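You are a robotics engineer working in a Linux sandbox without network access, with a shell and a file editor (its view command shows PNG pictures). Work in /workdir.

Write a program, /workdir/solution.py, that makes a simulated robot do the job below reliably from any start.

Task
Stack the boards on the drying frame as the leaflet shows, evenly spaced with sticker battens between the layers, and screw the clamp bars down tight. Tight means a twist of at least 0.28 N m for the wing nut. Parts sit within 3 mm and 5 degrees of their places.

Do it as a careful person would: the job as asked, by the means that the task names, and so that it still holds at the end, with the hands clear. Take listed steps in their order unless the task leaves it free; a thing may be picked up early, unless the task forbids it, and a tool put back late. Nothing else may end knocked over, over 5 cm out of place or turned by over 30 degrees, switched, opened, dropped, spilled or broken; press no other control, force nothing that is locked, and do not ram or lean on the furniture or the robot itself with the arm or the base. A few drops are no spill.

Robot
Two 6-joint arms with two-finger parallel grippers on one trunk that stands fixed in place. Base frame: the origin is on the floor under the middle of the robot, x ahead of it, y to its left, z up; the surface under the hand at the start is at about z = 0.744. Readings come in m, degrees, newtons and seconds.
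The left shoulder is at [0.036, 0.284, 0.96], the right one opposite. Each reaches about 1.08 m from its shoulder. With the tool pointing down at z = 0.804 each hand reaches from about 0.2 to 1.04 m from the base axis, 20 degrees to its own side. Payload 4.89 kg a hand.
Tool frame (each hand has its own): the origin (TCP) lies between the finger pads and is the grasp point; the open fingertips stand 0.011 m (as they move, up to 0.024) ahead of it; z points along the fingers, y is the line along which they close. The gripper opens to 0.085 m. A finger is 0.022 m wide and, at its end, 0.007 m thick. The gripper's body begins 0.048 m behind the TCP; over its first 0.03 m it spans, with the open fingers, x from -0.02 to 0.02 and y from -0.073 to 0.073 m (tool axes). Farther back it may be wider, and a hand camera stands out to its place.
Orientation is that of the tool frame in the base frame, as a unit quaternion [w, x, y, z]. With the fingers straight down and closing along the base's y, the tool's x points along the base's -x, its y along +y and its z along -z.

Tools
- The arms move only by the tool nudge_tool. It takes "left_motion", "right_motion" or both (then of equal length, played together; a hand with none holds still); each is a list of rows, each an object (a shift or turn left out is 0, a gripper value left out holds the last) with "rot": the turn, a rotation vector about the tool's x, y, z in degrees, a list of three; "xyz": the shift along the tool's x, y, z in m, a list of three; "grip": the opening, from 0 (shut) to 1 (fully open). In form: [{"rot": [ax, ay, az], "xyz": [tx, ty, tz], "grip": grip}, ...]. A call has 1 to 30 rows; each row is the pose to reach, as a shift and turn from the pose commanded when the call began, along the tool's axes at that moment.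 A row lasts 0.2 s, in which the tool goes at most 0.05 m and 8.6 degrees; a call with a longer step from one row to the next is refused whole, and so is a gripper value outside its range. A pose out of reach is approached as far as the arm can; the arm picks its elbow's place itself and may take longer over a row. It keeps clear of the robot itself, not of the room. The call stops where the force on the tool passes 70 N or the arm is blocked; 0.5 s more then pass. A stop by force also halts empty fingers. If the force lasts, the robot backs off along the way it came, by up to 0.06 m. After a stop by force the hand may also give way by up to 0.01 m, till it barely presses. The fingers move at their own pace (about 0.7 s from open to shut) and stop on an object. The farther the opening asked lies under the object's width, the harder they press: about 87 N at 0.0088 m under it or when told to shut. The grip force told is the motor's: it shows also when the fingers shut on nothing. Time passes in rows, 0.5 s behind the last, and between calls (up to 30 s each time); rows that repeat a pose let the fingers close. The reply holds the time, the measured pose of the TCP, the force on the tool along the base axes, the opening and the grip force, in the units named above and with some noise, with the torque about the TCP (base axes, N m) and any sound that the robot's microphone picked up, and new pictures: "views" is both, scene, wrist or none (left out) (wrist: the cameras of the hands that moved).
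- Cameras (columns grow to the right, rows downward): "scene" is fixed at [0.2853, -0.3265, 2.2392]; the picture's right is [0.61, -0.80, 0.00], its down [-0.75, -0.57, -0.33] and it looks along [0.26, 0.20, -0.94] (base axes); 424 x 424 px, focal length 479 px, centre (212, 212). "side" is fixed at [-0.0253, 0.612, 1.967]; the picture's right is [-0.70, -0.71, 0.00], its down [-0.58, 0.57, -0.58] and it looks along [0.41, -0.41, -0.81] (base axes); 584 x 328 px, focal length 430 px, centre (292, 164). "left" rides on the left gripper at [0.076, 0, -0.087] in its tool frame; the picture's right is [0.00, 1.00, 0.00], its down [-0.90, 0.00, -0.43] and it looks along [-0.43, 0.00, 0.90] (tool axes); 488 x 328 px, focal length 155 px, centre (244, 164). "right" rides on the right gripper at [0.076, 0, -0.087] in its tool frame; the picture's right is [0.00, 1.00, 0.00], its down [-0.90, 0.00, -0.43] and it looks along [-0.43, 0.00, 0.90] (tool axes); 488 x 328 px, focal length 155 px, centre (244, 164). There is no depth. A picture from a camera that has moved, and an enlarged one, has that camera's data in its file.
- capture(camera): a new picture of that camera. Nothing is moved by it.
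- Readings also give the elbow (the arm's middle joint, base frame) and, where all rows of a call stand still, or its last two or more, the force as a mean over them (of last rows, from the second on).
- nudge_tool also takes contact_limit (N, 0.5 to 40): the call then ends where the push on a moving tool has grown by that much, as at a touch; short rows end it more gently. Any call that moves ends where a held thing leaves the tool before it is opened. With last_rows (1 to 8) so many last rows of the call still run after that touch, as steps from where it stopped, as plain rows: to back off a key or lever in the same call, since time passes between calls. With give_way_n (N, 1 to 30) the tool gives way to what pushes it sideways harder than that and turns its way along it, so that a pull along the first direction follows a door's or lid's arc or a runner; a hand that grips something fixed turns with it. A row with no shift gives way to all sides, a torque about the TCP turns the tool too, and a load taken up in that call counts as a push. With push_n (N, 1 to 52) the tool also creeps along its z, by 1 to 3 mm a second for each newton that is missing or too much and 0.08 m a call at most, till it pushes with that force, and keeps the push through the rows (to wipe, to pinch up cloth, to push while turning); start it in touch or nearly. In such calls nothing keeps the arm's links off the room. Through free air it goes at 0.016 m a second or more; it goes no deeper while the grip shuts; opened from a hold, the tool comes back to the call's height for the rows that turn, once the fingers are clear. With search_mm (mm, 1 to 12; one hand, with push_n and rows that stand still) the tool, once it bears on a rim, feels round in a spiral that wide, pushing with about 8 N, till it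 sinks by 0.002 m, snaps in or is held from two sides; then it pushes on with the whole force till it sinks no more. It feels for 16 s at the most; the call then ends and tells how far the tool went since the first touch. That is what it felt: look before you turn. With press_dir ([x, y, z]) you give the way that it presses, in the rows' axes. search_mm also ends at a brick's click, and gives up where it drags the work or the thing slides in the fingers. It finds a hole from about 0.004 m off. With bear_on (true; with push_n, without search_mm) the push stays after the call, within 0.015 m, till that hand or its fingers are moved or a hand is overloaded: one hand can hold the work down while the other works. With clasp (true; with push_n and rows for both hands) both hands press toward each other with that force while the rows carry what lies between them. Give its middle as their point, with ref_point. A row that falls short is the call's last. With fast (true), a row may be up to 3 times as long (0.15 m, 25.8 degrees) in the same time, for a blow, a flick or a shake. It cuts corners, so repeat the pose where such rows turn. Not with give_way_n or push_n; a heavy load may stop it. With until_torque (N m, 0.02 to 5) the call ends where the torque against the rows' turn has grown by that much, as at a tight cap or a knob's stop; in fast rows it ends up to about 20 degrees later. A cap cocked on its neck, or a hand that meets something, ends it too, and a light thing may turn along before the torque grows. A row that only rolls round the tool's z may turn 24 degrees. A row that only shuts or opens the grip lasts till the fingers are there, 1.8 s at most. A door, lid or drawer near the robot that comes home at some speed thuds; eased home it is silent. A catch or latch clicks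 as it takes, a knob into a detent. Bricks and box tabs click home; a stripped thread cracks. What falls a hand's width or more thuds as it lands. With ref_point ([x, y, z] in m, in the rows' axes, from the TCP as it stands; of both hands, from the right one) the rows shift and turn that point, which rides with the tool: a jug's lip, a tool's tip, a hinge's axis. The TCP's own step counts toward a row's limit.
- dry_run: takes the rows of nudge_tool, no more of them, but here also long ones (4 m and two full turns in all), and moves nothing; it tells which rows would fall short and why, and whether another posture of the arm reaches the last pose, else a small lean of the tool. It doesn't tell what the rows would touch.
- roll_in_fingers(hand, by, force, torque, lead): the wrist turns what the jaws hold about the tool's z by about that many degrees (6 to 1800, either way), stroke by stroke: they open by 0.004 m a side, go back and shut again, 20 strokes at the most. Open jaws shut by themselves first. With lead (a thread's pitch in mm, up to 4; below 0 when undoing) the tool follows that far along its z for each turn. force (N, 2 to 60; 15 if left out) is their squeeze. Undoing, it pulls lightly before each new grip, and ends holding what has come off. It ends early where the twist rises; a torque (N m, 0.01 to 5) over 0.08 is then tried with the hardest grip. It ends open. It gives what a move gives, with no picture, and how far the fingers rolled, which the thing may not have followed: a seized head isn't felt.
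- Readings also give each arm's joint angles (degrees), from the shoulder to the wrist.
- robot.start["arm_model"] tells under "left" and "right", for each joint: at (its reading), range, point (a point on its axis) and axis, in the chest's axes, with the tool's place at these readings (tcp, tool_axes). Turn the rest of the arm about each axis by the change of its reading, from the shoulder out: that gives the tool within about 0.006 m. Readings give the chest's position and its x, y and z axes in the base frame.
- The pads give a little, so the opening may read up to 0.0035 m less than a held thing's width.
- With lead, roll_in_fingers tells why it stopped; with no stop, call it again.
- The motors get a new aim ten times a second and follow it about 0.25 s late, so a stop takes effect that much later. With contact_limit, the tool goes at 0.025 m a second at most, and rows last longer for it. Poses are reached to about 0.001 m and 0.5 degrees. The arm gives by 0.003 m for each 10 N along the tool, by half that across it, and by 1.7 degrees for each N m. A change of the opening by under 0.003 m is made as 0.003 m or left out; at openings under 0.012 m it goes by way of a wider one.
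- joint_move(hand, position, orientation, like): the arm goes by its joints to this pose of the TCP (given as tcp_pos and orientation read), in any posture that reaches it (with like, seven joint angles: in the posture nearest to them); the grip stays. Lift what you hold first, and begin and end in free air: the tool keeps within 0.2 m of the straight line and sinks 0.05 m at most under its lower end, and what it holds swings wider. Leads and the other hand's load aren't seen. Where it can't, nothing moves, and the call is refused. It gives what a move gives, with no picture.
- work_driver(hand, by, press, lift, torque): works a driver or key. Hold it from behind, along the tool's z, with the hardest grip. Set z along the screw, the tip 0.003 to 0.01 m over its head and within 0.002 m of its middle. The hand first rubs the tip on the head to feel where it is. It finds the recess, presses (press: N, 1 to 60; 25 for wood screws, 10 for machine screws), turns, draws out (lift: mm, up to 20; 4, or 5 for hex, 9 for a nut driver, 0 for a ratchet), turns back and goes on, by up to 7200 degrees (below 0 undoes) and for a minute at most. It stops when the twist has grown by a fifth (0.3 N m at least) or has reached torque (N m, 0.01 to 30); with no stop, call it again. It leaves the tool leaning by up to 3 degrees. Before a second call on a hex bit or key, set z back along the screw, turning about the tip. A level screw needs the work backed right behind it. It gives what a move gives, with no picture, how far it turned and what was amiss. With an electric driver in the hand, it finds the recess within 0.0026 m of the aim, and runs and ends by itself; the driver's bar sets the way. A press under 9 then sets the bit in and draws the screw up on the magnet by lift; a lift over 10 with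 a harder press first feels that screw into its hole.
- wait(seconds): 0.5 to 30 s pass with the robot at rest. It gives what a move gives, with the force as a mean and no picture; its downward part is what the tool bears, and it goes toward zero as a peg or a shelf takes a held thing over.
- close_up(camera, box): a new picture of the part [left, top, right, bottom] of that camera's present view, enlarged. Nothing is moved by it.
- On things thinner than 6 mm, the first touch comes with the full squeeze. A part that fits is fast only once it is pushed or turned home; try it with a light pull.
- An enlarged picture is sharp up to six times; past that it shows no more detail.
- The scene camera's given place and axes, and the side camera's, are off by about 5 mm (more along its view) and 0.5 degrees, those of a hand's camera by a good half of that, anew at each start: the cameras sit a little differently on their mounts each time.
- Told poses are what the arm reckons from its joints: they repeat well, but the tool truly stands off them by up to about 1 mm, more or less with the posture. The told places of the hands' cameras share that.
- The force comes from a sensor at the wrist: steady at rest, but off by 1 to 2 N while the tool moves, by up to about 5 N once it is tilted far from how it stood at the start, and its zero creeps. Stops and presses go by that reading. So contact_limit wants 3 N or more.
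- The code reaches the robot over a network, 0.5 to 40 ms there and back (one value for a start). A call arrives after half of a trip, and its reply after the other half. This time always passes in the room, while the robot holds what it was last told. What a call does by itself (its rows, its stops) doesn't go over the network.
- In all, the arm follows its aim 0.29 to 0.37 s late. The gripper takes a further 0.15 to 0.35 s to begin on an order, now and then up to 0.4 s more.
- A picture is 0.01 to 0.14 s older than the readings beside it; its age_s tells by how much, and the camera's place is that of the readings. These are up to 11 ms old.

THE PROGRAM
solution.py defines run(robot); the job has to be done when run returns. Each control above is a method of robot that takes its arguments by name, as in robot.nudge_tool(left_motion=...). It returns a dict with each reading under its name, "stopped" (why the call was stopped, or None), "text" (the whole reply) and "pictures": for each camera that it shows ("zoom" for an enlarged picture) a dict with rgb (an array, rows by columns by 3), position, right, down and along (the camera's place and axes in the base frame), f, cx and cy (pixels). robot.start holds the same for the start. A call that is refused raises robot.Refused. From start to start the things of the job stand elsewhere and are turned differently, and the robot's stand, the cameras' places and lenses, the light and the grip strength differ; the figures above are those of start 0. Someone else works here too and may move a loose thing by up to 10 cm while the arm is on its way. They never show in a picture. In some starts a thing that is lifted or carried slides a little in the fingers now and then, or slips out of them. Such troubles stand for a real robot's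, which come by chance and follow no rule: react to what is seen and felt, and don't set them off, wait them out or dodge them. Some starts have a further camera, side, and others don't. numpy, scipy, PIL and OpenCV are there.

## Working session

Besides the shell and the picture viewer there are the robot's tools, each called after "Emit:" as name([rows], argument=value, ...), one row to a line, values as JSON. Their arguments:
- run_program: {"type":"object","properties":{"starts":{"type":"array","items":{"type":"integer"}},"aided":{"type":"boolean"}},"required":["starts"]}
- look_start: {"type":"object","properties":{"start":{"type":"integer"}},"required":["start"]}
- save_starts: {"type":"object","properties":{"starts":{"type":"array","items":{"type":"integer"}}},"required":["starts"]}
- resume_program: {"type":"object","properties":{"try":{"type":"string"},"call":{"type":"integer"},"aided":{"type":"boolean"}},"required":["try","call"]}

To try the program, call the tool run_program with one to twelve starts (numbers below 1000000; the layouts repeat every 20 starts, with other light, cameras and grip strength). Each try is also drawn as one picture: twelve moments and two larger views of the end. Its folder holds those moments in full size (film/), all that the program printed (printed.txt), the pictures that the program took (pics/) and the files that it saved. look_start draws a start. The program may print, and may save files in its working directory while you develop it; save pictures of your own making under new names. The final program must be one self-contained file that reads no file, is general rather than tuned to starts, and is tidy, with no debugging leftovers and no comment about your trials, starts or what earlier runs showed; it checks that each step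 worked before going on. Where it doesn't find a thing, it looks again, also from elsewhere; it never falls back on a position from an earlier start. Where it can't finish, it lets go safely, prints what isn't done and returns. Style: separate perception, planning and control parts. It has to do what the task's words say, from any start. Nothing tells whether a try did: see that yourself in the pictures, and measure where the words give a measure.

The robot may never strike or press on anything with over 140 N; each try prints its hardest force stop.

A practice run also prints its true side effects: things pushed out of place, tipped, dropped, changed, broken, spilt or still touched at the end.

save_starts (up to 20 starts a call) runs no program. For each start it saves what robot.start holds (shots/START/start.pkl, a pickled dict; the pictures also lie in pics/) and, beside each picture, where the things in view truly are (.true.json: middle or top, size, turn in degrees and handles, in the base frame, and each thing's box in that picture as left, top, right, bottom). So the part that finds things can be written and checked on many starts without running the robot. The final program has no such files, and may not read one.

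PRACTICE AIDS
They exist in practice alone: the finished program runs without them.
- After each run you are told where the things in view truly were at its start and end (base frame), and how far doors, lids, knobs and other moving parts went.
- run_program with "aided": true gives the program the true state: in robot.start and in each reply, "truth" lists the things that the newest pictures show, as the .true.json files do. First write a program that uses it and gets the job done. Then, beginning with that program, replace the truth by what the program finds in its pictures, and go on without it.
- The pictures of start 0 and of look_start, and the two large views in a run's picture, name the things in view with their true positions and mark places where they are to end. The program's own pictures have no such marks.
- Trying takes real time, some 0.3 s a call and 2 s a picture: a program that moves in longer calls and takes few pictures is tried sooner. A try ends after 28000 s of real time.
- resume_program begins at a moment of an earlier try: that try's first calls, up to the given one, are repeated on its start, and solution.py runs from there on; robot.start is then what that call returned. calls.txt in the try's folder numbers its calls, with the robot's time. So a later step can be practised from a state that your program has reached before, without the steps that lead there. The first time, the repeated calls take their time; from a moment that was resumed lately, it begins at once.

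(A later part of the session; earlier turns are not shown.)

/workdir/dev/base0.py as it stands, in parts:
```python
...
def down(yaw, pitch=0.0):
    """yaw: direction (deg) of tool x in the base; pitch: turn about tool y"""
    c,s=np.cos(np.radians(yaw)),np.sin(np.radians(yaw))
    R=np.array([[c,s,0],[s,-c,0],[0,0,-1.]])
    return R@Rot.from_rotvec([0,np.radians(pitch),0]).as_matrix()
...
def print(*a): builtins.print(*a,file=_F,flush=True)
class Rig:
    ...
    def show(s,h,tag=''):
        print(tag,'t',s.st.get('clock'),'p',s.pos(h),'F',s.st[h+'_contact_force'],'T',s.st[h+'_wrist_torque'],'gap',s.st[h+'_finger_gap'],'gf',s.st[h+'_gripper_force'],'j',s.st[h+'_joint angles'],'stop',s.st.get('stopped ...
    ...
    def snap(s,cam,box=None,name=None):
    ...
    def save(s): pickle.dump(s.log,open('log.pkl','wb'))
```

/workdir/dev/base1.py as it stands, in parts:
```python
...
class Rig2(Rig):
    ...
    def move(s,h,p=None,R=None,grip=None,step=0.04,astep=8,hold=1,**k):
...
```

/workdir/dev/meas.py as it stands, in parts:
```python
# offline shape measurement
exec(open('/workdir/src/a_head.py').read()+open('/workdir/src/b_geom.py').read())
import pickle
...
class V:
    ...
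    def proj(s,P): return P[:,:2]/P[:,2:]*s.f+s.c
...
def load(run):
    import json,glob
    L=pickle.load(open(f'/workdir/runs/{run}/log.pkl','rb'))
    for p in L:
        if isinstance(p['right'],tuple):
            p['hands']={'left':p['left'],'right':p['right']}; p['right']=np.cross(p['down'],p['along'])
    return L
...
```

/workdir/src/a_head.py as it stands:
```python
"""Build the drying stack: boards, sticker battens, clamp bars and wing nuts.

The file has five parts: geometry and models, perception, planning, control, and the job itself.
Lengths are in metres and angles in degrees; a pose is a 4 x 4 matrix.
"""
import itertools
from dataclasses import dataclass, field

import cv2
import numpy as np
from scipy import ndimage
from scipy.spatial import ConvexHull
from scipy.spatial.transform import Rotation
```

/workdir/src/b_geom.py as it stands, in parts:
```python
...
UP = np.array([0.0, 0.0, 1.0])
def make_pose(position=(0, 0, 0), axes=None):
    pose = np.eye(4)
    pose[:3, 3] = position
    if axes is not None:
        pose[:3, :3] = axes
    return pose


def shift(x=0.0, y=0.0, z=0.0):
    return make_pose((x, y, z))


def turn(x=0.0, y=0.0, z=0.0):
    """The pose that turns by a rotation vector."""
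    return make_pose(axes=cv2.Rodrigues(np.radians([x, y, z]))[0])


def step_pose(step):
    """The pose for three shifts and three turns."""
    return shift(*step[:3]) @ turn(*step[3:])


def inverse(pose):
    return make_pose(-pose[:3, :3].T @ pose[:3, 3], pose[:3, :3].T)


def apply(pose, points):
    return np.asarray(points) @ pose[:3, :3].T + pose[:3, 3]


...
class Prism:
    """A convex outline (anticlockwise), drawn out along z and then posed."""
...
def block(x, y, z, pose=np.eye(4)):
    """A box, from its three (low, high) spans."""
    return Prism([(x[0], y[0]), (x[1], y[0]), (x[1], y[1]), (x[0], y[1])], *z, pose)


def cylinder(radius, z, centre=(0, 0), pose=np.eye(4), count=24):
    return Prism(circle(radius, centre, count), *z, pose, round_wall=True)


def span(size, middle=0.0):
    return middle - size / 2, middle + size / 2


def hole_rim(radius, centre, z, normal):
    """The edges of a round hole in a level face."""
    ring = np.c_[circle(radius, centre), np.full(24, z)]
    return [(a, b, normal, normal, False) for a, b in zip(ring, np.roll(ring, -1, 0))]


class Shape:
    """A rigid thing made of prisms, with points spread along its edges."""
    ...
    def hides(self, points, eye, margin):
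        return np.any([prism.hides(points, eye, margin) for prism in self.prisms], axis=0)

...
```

View /workdir/tmp/a.png

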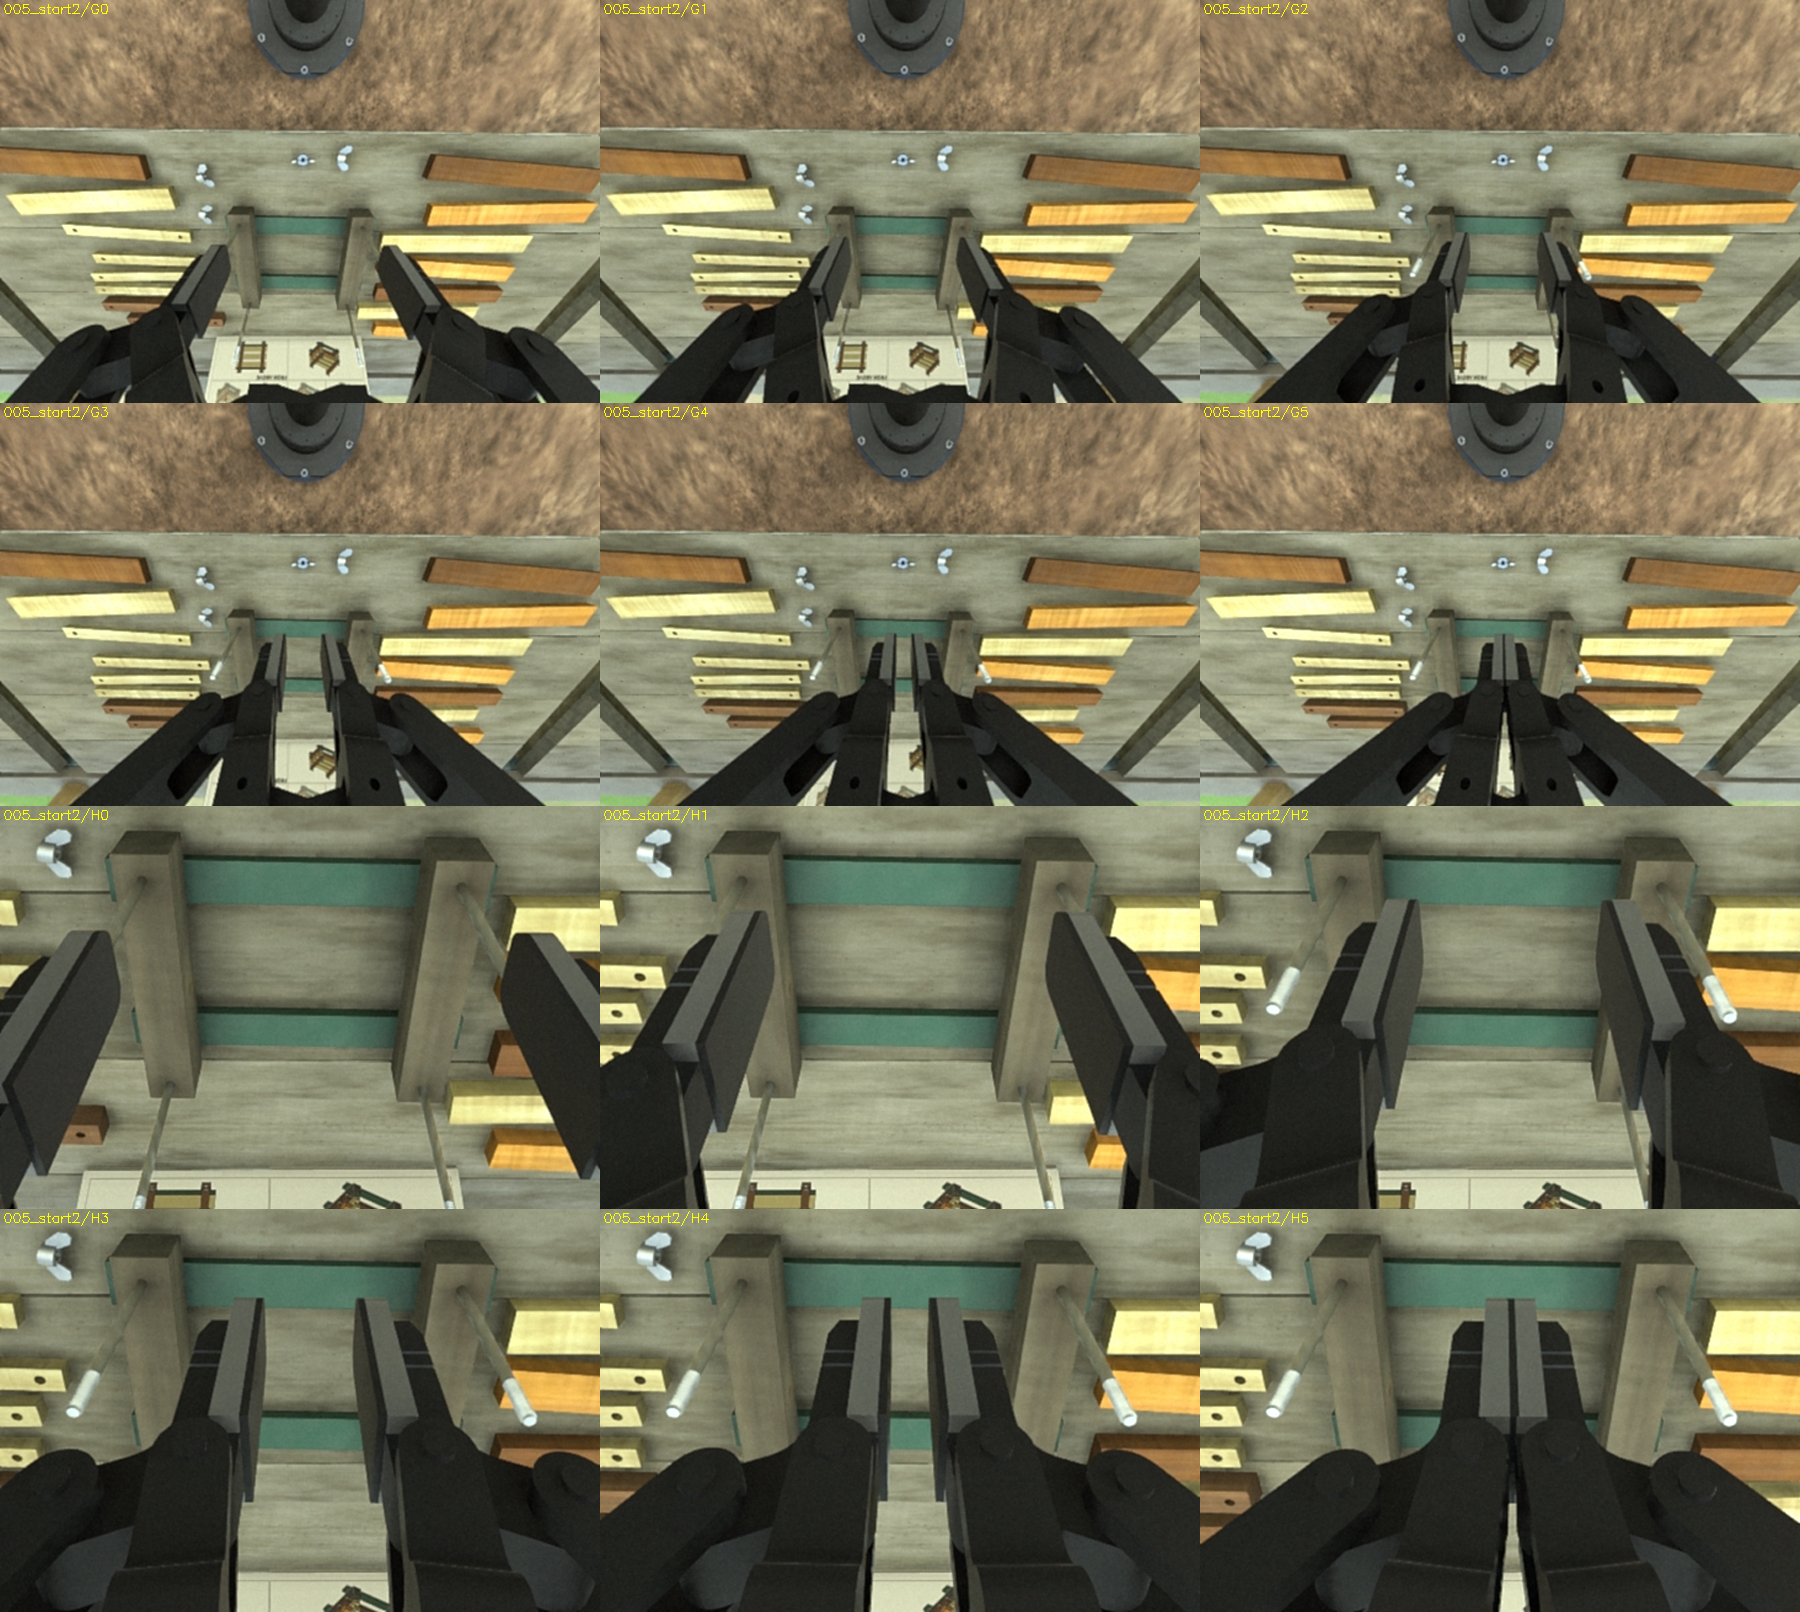

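```bash
cd /workdir && cat > dev/e7.py <<'E'
def run(robot):
    g=Rig2(robot)
    g.move('left',[0.55,0.18,0.98],down(180),grip=0.55)
    R=down(270,-55)
    print(R)
    g.move('right',[0.55,-0.12,1.10],R); g.show('right')
    g.snap('right',[94,0,394,202],'a')
    g.move('left',[0.55,0.18,0.98],down(270)); g.snap('right',[94,0,394,202],'b')
    g.move('left',[0.55,0.18,0.98],down(180)); g.move('left',[0.55,0.18,0.98],down(90)); g.snap('right',[94,0,394,202],'c')
    g.snap('right',[0,0,488,328],'d')
    r=robot.dry_run(left_motion=[{'xyz':[0,0.9,0]}]); print({k:v for k,v in r.items()})
    r=robot.dry_run(left_motion=[{'xyz':[-0.3,0,-0.1]}]); print({k:v for k,v in r.items()})
    r=robot.dry_run(left_motion=[{'xyz':[0.01,0,-0.1]}]); print({k:v for k,v in r.items()})
    r=robot.dry_run(left_motion=[{'rot':[0,0,350]}]); print({k:v for k,v in r.items()})
    g.save()
E
cat dev/base0.py dev/base1.py dev/e7.py > solution.py
```

```text
(no output)
```

Emit:
run_program(starts=[2])

```text
start 2: the program ran to its end; ended at 15 s after 13 calls; force stops 0; side effects: none; picture: runs/011_start2/film.png
truly, at the start (base frame, m): drying frame middle [0.667, -0.024, 0.819], turned -91.0 degrees; dark board middle [0.476, 0.349, 0.749], turned -95.0 degrees; dark board middle [0.779, 0.31, 0.749], turned -91.0 degrees; dark board middle [0.458, -0.443, 0.749], turned -93.0 degrees; sticker batten middle [0.603, -0.374, 0.747], turned 86.0 degrees; sticker batten middle [0.675, -0.35, 0.747], turned -92.0 degrees; orange board middle [0.554, 0.375, 0.749], turned 92.0 degrees; orange board middle [0.696, 0.301, 0.749], turned -95.0 degrees; orange board middle [0.931, 0.332, 0.749], turned -93.0 degrees; sticker batten middle [0.724, -0.38, 0.747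], turned -89.0 degrees; sticker batten middle [0.772, -0.393, 0.747], turned -92.0 degrees; pale board middle [0.624, 0.295, 0.749], turned -90.0 degrees; pale board middle [0.843, 0.277, 0.749], turned -89.0 degrees; pale board middle [0.53, -0.409, 0.749], turned -87.0 degrees; clamp bar middle [0.824, -0.39, 0.751], turned -92.0 degrees; clamp bar middle [0.881, -0.351, 0.751], turned -91.0 degrees
truly, at the end (base frame, m): drying frame middle [0.667, -0.024, 0.819], turned -91.0 degrees; dark board middle [0.476, 0.349, 0.749], turned -95.0 degrees; dark board middle [0.779, 0.31, 0.749], turned -91.0 degrees; dark board middle [0.458, -0.443, 0.749], turned -93.0 degrees; sticker batten middle [0.603, -0.374, 0.747], turned 86.0 degrees; sticker batten middle [0.675, -0.35, 0.747], turned -92.0 degrees; orange board middle [0.554, 0.375, 0.749], turned 92.0 degrees; orange board middle [0.696, 0.301, 0.749], turned -95.0 degrees; orange board middle [0.931, 0.332, 0.749], turned -93.0 degrees; sticker batten middle [0.724, -0.38, 0.747], turned -89.0 degrees; sticker batten middle [0.772, -0.393, 0.747], turned -92.0 degrees; pale board middle [0.624, 0.295, 0.749], turned -90.0 degrees; pale board middle [0.843, 0.277, 0.749], turned -89.0 degrees; pale board middle [0.53, -0.409, 0.749], turned -87.0 degrees; clamp bar middle [0.824, -0.39, 0.751], turned -92.0 degrees; clamp bar middle [0.881, -0.351, 0.751], turned -91.0 degrees
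```

```bash
cd /workdir && cat runs/011_start2/out.txt; cat > dev/m5.py <<'E'
from meas import *
L={p['name']:p for p in load('011_start2')}
m=step_pose([-0.00165,-0.00535,0.0126,-0.19,-0.25,-0.05])
out=[]
for n,ax in(('a',0),('b',1),('c',1)):
    v=V(L[n]); t,R,g=L[n]['hands']['left']; C=inverse(v.T@m)@make_pose(t,R)
    a,z=np.meshgrid(np.arange(-120,120,0.4),np.arange(-260,40,0.4))
    P=np.zeros(a.shape+(3,)); P[...,ax]=a/1000; P[...,2]=z/1000
    if n=='b': P[...,0]=0.076
    uv=v.proj(apply(C,P.reshape(-1,3))).reshape(a.shape+(2,)).astype(np.float32)
    im=cv2.remap(v.rgb,uv[...,0],uv[...,1],cv2.INTER_CUBIC)[:,:,::-1]; im=(255*(im/255.)**0.6).astype(np.uint8)
    for k in range(-120,121,20):
        x=int((k+120)/0.4); cv2.line(im,(x,0),(x,750),(0,255,255),1); cv2.putText(im,str(k),(x,745),0,0.4,(0,0,255))
    for k in range(-260,41,20):
        y=int((k+260)/0.4); cv2.line(im,(0,y),(600,y),(0,255,255),1); cv2.putText(im,str(k),(0,y),0,0.4,(0,0,255))
    out.append(im)
cv2.imwrite('/workdir/tmp/a.png',np.hstack(out))
E
cd dev && python3 m5.py
```

```text
[[-0.     -1.      0.    ]
 [-0.5736  0.      0.8192]
 [-0.8192  0.     -0.5736]]
 t 5.2 p [ 0.5502 -0.1202  1.1004] F [-0.1, -0.7, -2.3] T [0.32, 0.01, 0.07] gap 0.0852 gf 0.0 j [-3.9, 1.9, 0.0, 108.6, 105.4, 34.9, -96.6] stop None
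{'stopped': None, 'text': 'left hand would fall short: row 1 (row 1: joint 3 at its end (1 is at the shoulder); short by 0.538 m and 0.0 degrees; no clear posture reaches the last pose from here)', 'left hand would fall short': 'row 1 (row 1: joint 3 at its end (1 is at the shoulder); short by 0.538 m and 0.0 degrees; no clear posture reaches the last pose from here)', 'pictures': {}}
{'stopped': None, 'text': 'every row is in reach', 'every row is in reach': '', 'pictures': {}}
{'stopped': None, 'text': 'every row is in reach', 'every row is in reach': '', 'pictures': {}}
{'stopped': None, 'text': 'left hand would fall short: row 1 (row 1: joint 6 at its end (1 is at the shoulder); short by 0.001 m and 253.0 degrees; another posture of the arm reaches the last pose)', 'left hand would fall short': 'row 1 (row 1: joint 6 at its end (1 is at the shoulder); short by 0.001 m and 253.0 degrees; another posture of the arm reaches the last pose)', 'pictures': {}}
```

View /workdir/tmp/a.png

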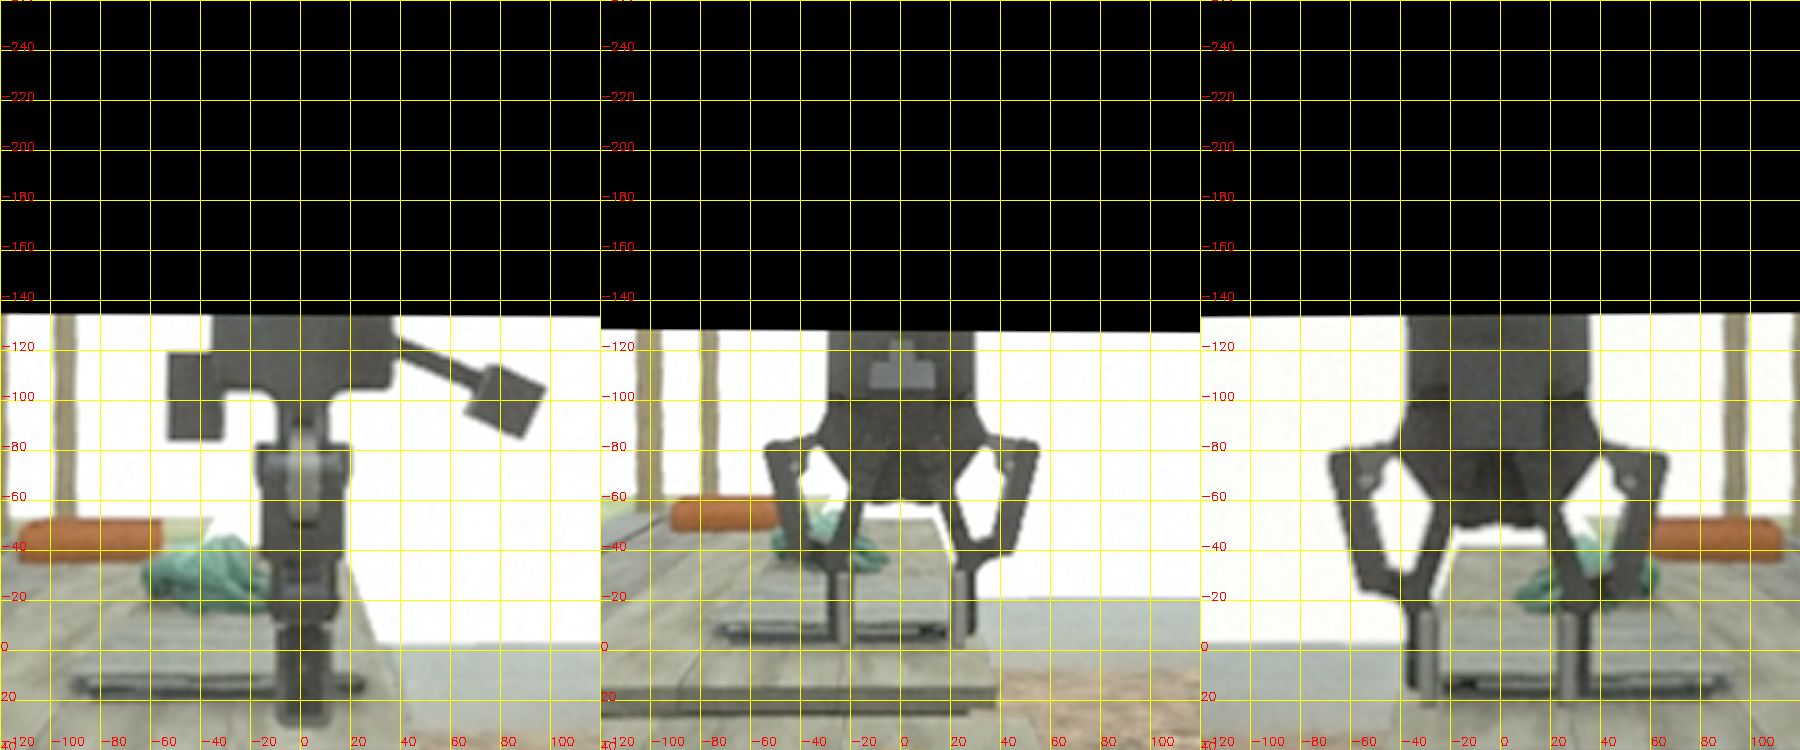

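```bash
cd /workdir && cat dev/m1.py dev/m3.py | head -60
cat > src/c_models.py <<'E'


# ======================================================================================
# Models
# ======================================================================================

ROD_X, ROD_Y, ROD_TOP = 0.110, 0.105, 0.160  # in the frame's axes: x along the boards, z from the table
RODS = [(x, y) for x in (-ROD_X, ROD_X) for y in (-ROD_Y, ROD_Y)]
STRIP_Y, STRIP_WIDTH, STRIP_TOP = 0.080, 0.040, 0.010
BEARER_TOP = 0.046
BOARD_PITCH = 0.062
BOSS_RADIUS, BOSS_HEIGHT = 0.009, 0.011
WING = np.array([(7.3, 2.5), (11, 2.5), (20.9, 11.8), (20.9, 18.9), (18.1, 21.7), (12.1, 20.8), (6.1, 11)]) / 1000
FULL_GAP = 0.085


@dataclass(frozen=True, eq=False)
class Kind:
    """A sort of part. Its origin is the middle of its underside, and it is gripped along its y."""
    name: str
    length: float
    width: float
    height: float
    shape: Shape
    wood: str = ""


@dataclass(eq=False)
class Body:
    shape: Shape
    pose: np.ndarray
    kind: Kind = None

    @property
    def position(self):
        return self.pose[:3, 3]

    @property
    def corners(self):
        return apply(self.pose, self.shape.corners)

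    def at(self, pose):
        return Body(self.shape, pose, self.kind)

    def clearance(self, points):
        return self.shape.clearance(apply(inverse(self.pose), points))

    def hides(self, points, eye, margin):
        back = inverse(self.pose)
        return self.shape.hides(apply(back, points), apply(back, eye), margin)


def part(kind, pose):
    return Body(kind.shape, pose, kind)


def timber_kind(name, wood, length, width, height, holes=()):
    rims = [edge for x in holes for edge in hole_rim(0.005, (x, 0), height, UP)]
    return Kind(name, length, width, height, Shape([block(span(length), span(width), (0, height))], rims), wood)


def nut_kind():
    wings = [Prism(WING, -0.0016, 0.0016, turn(z=side) @ turn(x=90)) for side in (-90, 90)]
    rims = hole_rim(0.0042, (0, 0), BOSS_HEIGHT, UP) + hole_rim(0.0042, (0, 0), 0, -UP)
    shape = Shape([cylinder(BOSS_RADIUS, (0, BOSS_HEIGHT))] + wings, rims, spacing=0.004)
    return Kind("wing nut", 2 * BOSS_RADIUS, 2 * WING[:, 0].max(), WING[:, 1].max(), shape)


def frame_shape():
    prisms = [block(span(0.30), span(STRIP_WIDTH, y), (0, STRIP_TOP)) for y in (-STRIP_Y, STRIP_Y)]
    prisms += [block(span(0.04, x), span(0.25), (STRIP_TOP, BEARER_TOP)) for x in (-ROD_X, ROD_X)]
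    for rod in RODS:
        prisms += [cylinder(0.004, (BEARER_TOP, ROD_TOP - 0.002), rod, count=12),
                   cylinder(0.003, (ROD_TOP - 0.002, ROD_TOP), rod, count=12)]
    return Shape(prisms)


def fingertip(gap):
    """How far the fingertips stand ahead of the TCP at an opening."""
    return np.sqrt(0.0572 ** 2 - (gap / 2 - 0.005) ** 2) - 0.0327


@lru_cache(maxsize=64)
def gripper_shape(gap):
    tip, pad = fingertip(gap), gap / 2
    finger = [(pad, tip - 0.045), (pad + 0.033, tip - 0.045), (pad + 0.013, tip - 0.005), (pad, tip - 0.005)]
    links = [(0.005, -0.082), (0.069, -0.082), (pad + 0.033, tip - 0.045), (pad, tip - 0.045)]
    prisms = [block(span(0.04), span(0.05), (-0.09, -0.05)),
              block((-0.054, 0.038), span(0.076), (-0.15, -0.084)),
              block((0.066, 0.099), span(0.028), (-0.125, -0.085))]
    for side in (turn(z=-90) @ turn(x=90), turn(z=90) @ turn(x=90)):
        prisms += [block((pad, pad + 0.008), (tip - 0.038, tip), span(0.022), side),
                   Prism(finger, -0.009, 0.009, side), Prism(links, -0.02, 0.02, side)]
    return Shape(prisms, spacing=0.008)


DARK, ORANGE, PALE = (timber_kind(f"{wood} board", wood, 0.30, 0.042, 0.018) for wood in ("dark", "orange", "pale"))
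BATTEN = timber_kind("sticker batten", "pale", 0.25, 0.024, 0.014, holes=(-ROD_Y, ROD_Y))
BAR = timber_kind("clamp bar", "dark", 0.25, 0.032, 0.022, holes=(-ROD_Y, ROD_Y))
BOARDS = (DARK, ORANGE, PALE)
NUT = nut_kind()
FRAME = frame_shape()


def leaflet_layers():
    """The timber of the stack in the leaflet's order, posed in the frame's axes."""
    layers, height = [], BEARER_TOP
    for kind in (DARK, BATTEN, ORANGE, BATTEN, PALE, BAR):
        if kind in BOARDS:
            layers.append([part(kind, shift(0, y, height)) for y in (0, BOARD_PITCH, -BOARD_PITCH)])
        else:
            layers.append([part(kind, shift(x, 0, height) @ turn(z=90)) for x in (-ROD_X, ROD_X)])
        height += kind.height
    return layers, height


LAYERS, STACK_TOP = leaflet_layers()
E
python3 - <<'E'
import re
s=open('/workdir/src/a_head.py').read()
s=s.replace("from dataclasses import dataclass, field\n","from dataclasses import dataclass\nfrom functools import lru_cache\n")
open('/workdir/src/a_head.py','w').write(s)
s=open('/workdir/src/b_geom.py').read()
s=s.replace('''        return np.any([prism.hides(points, eye, margin) for prism in self.prisms], axis=0)''','''        ahead = [prism for prism in self.prisms if prism.clearance(eye[None])[0] > 0.02]
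        return np.any([prism.hides(points, eye, margin) for prism in ahead], axis=0)''') if False else s
open('/workdir/src/b_geom.py','w').write(s)
E
```

```text
from meas import *
import sys
@functools.lru_cache(64)
def frame(sy,sw,st,bx,bw,bt,rx,ry,rt,rr,sl,bl):
    P=[]
    for s in(-1,1):
        P.append(block(span(sl),span(sw,s*sy),(0,st)))
        P.append(block(span(bw,s*bx),span(bl),(st,bt)))
        for t in(-1,1): P.append(cylinder(rr,(bt,rt),(s*rx,t*ry),count=16))
    return Shape(P)
for run in ['004_start2','004_start3','004_start6']:
  L=load(run); fr=pickle.load(open(f'/workdir/runs/{run}/truth.pkl','rb'))[0]
  for h in('left','right'):
    views=[V(p) for p in L if p['name'].startswith(h+'_z')]
    def model(x):
        F=shift(*x[:3])@turn(z=x[3])
        return frame(*x[10:]),[inverse(v.T@step_pose(x[4:10]))@F for v in views]
    x0=np.r_[fr['centre'][:2],fr['foot_top_z'][0],fr['yaw'],np.zeros(6),0.0771,0.0401,0.0081,0.1151,0.0401,0.0382,0.1151,0.1051,0.1597,0.004,0.3001,0.2501]
    sig=np.r_[.005,.005,.005,1,[.003]*3,[.3]*3,[0.003]*9,0.0005,0,0]
    x=solve(views,model,x0,sig,[10,8,6,4,3,2,2])
    print(run,h,'frame err',(x[:3]-x0[:3])*1000,x[3],'mount',x[4:7]*1000,x[7:10],'\n dims',np.round(x[10:]*1000,2))
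    sh,Cs=model(x)
    if run=='004_start3' and h=='right':
        cv2.imwrite('/workdir/tmp/a.png',np.vstack([np.hstack([draw(views[i],sh,Cs[i]) for i in ii]) for ii in((0,2),(5,7))]))
from meas import *
L={p['name']:p for p in load('005_start2')}
M0=[-0.00157,-0.00535,0.01236,-0.219,-0.284,-0.21]
class FS(Shape):
    def __init__(s,prisms,rims=(),n=3):
        s.prisms=prisms; rows=[]
        for a,b,fa,fb,o in itertools.chain(rims,*(p.edges for p in prisms)):
            k=n(a,b,o) if callable(n) else n
            for t in (np.arange(k)+.5)/k: rows.append(np.r_[a+t*(b-a),unit(b-a),fa,fb,o])
        rows=np.array(rows); s.points,s.tangents,s.face_a,s.face_b=np.split(rows[:,:12],4,axis=1); s.outline_only=rows[:,12]>0
@functools.lru_cache(64)
def nut(R,H,r,t,*w):
    w=np.array(w).reshape(-1,2)
    P=[cylinder(R,(0,H))]+[Prism(w,-t/2,t/2,turn(z=a)@turn(x=90)) for a in(0,180)]
    return FS(P,hole_rim(r,(0,0),H,UP)+hole_rim(r,(0,0),0,-UP),3)
A=[V(L[f'A{k}']) for k in range(11)]; B=[V(L[f'B{k}']) for k in range(11)]
def model(x):
    FA=shift(*x[:3])@turn(z=x[3]); FB=shift(*x[4:7])@turn(z=x[7])@turn(x=x[8])@turn(z=x[9])
    m=step_pose(x[10:16])
    return nut(*x[16:]),[inverse(v.T@m)@FA for v in A]+[inverse(v.T@m)@FB for v in B]
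w=np.array([(6,1),(19.5,13.5),(19.5,19.5),(17,22.3),(12.5,21.5),(5.5,11.5)])/1000
x0=np.r_[0.4513,-0.0185,0.7395,90, 0.4485,0.043,0.7395+0.012,0,-108,0, M0, 0.0085,0.0115,0.0039,0.003,w.ravel()]
sig=np.r_[[.003]*3,5,[.003]*3,5,5,5,[.001]*3,[.1]*3,[0.0005]*4,[0.001]*12]
s1=sig.copy(); s1[10:]=0
x=solve(A+B,model,x0,s1,[25,20,15,10])
x=solve(A+B,model,x,sig,[10,8,6,4,3])
x=solve(A+B,model,x,sig,[4,3,2,2])
print(x[:4],x[4:10],x[10:13]*1000,x[13:16],'\n',np.round(x[16:]*1000,2))
sh,Cs=model(x); vs=A+B
cv2.imwrite('/workdir/tmp/a.png',np.vstack([np.hstack([draw(vs[i],sh,Cs[i],3)[200:800,380:1080] for i in ii]) for ii in((0,3),(11,16))]))
```

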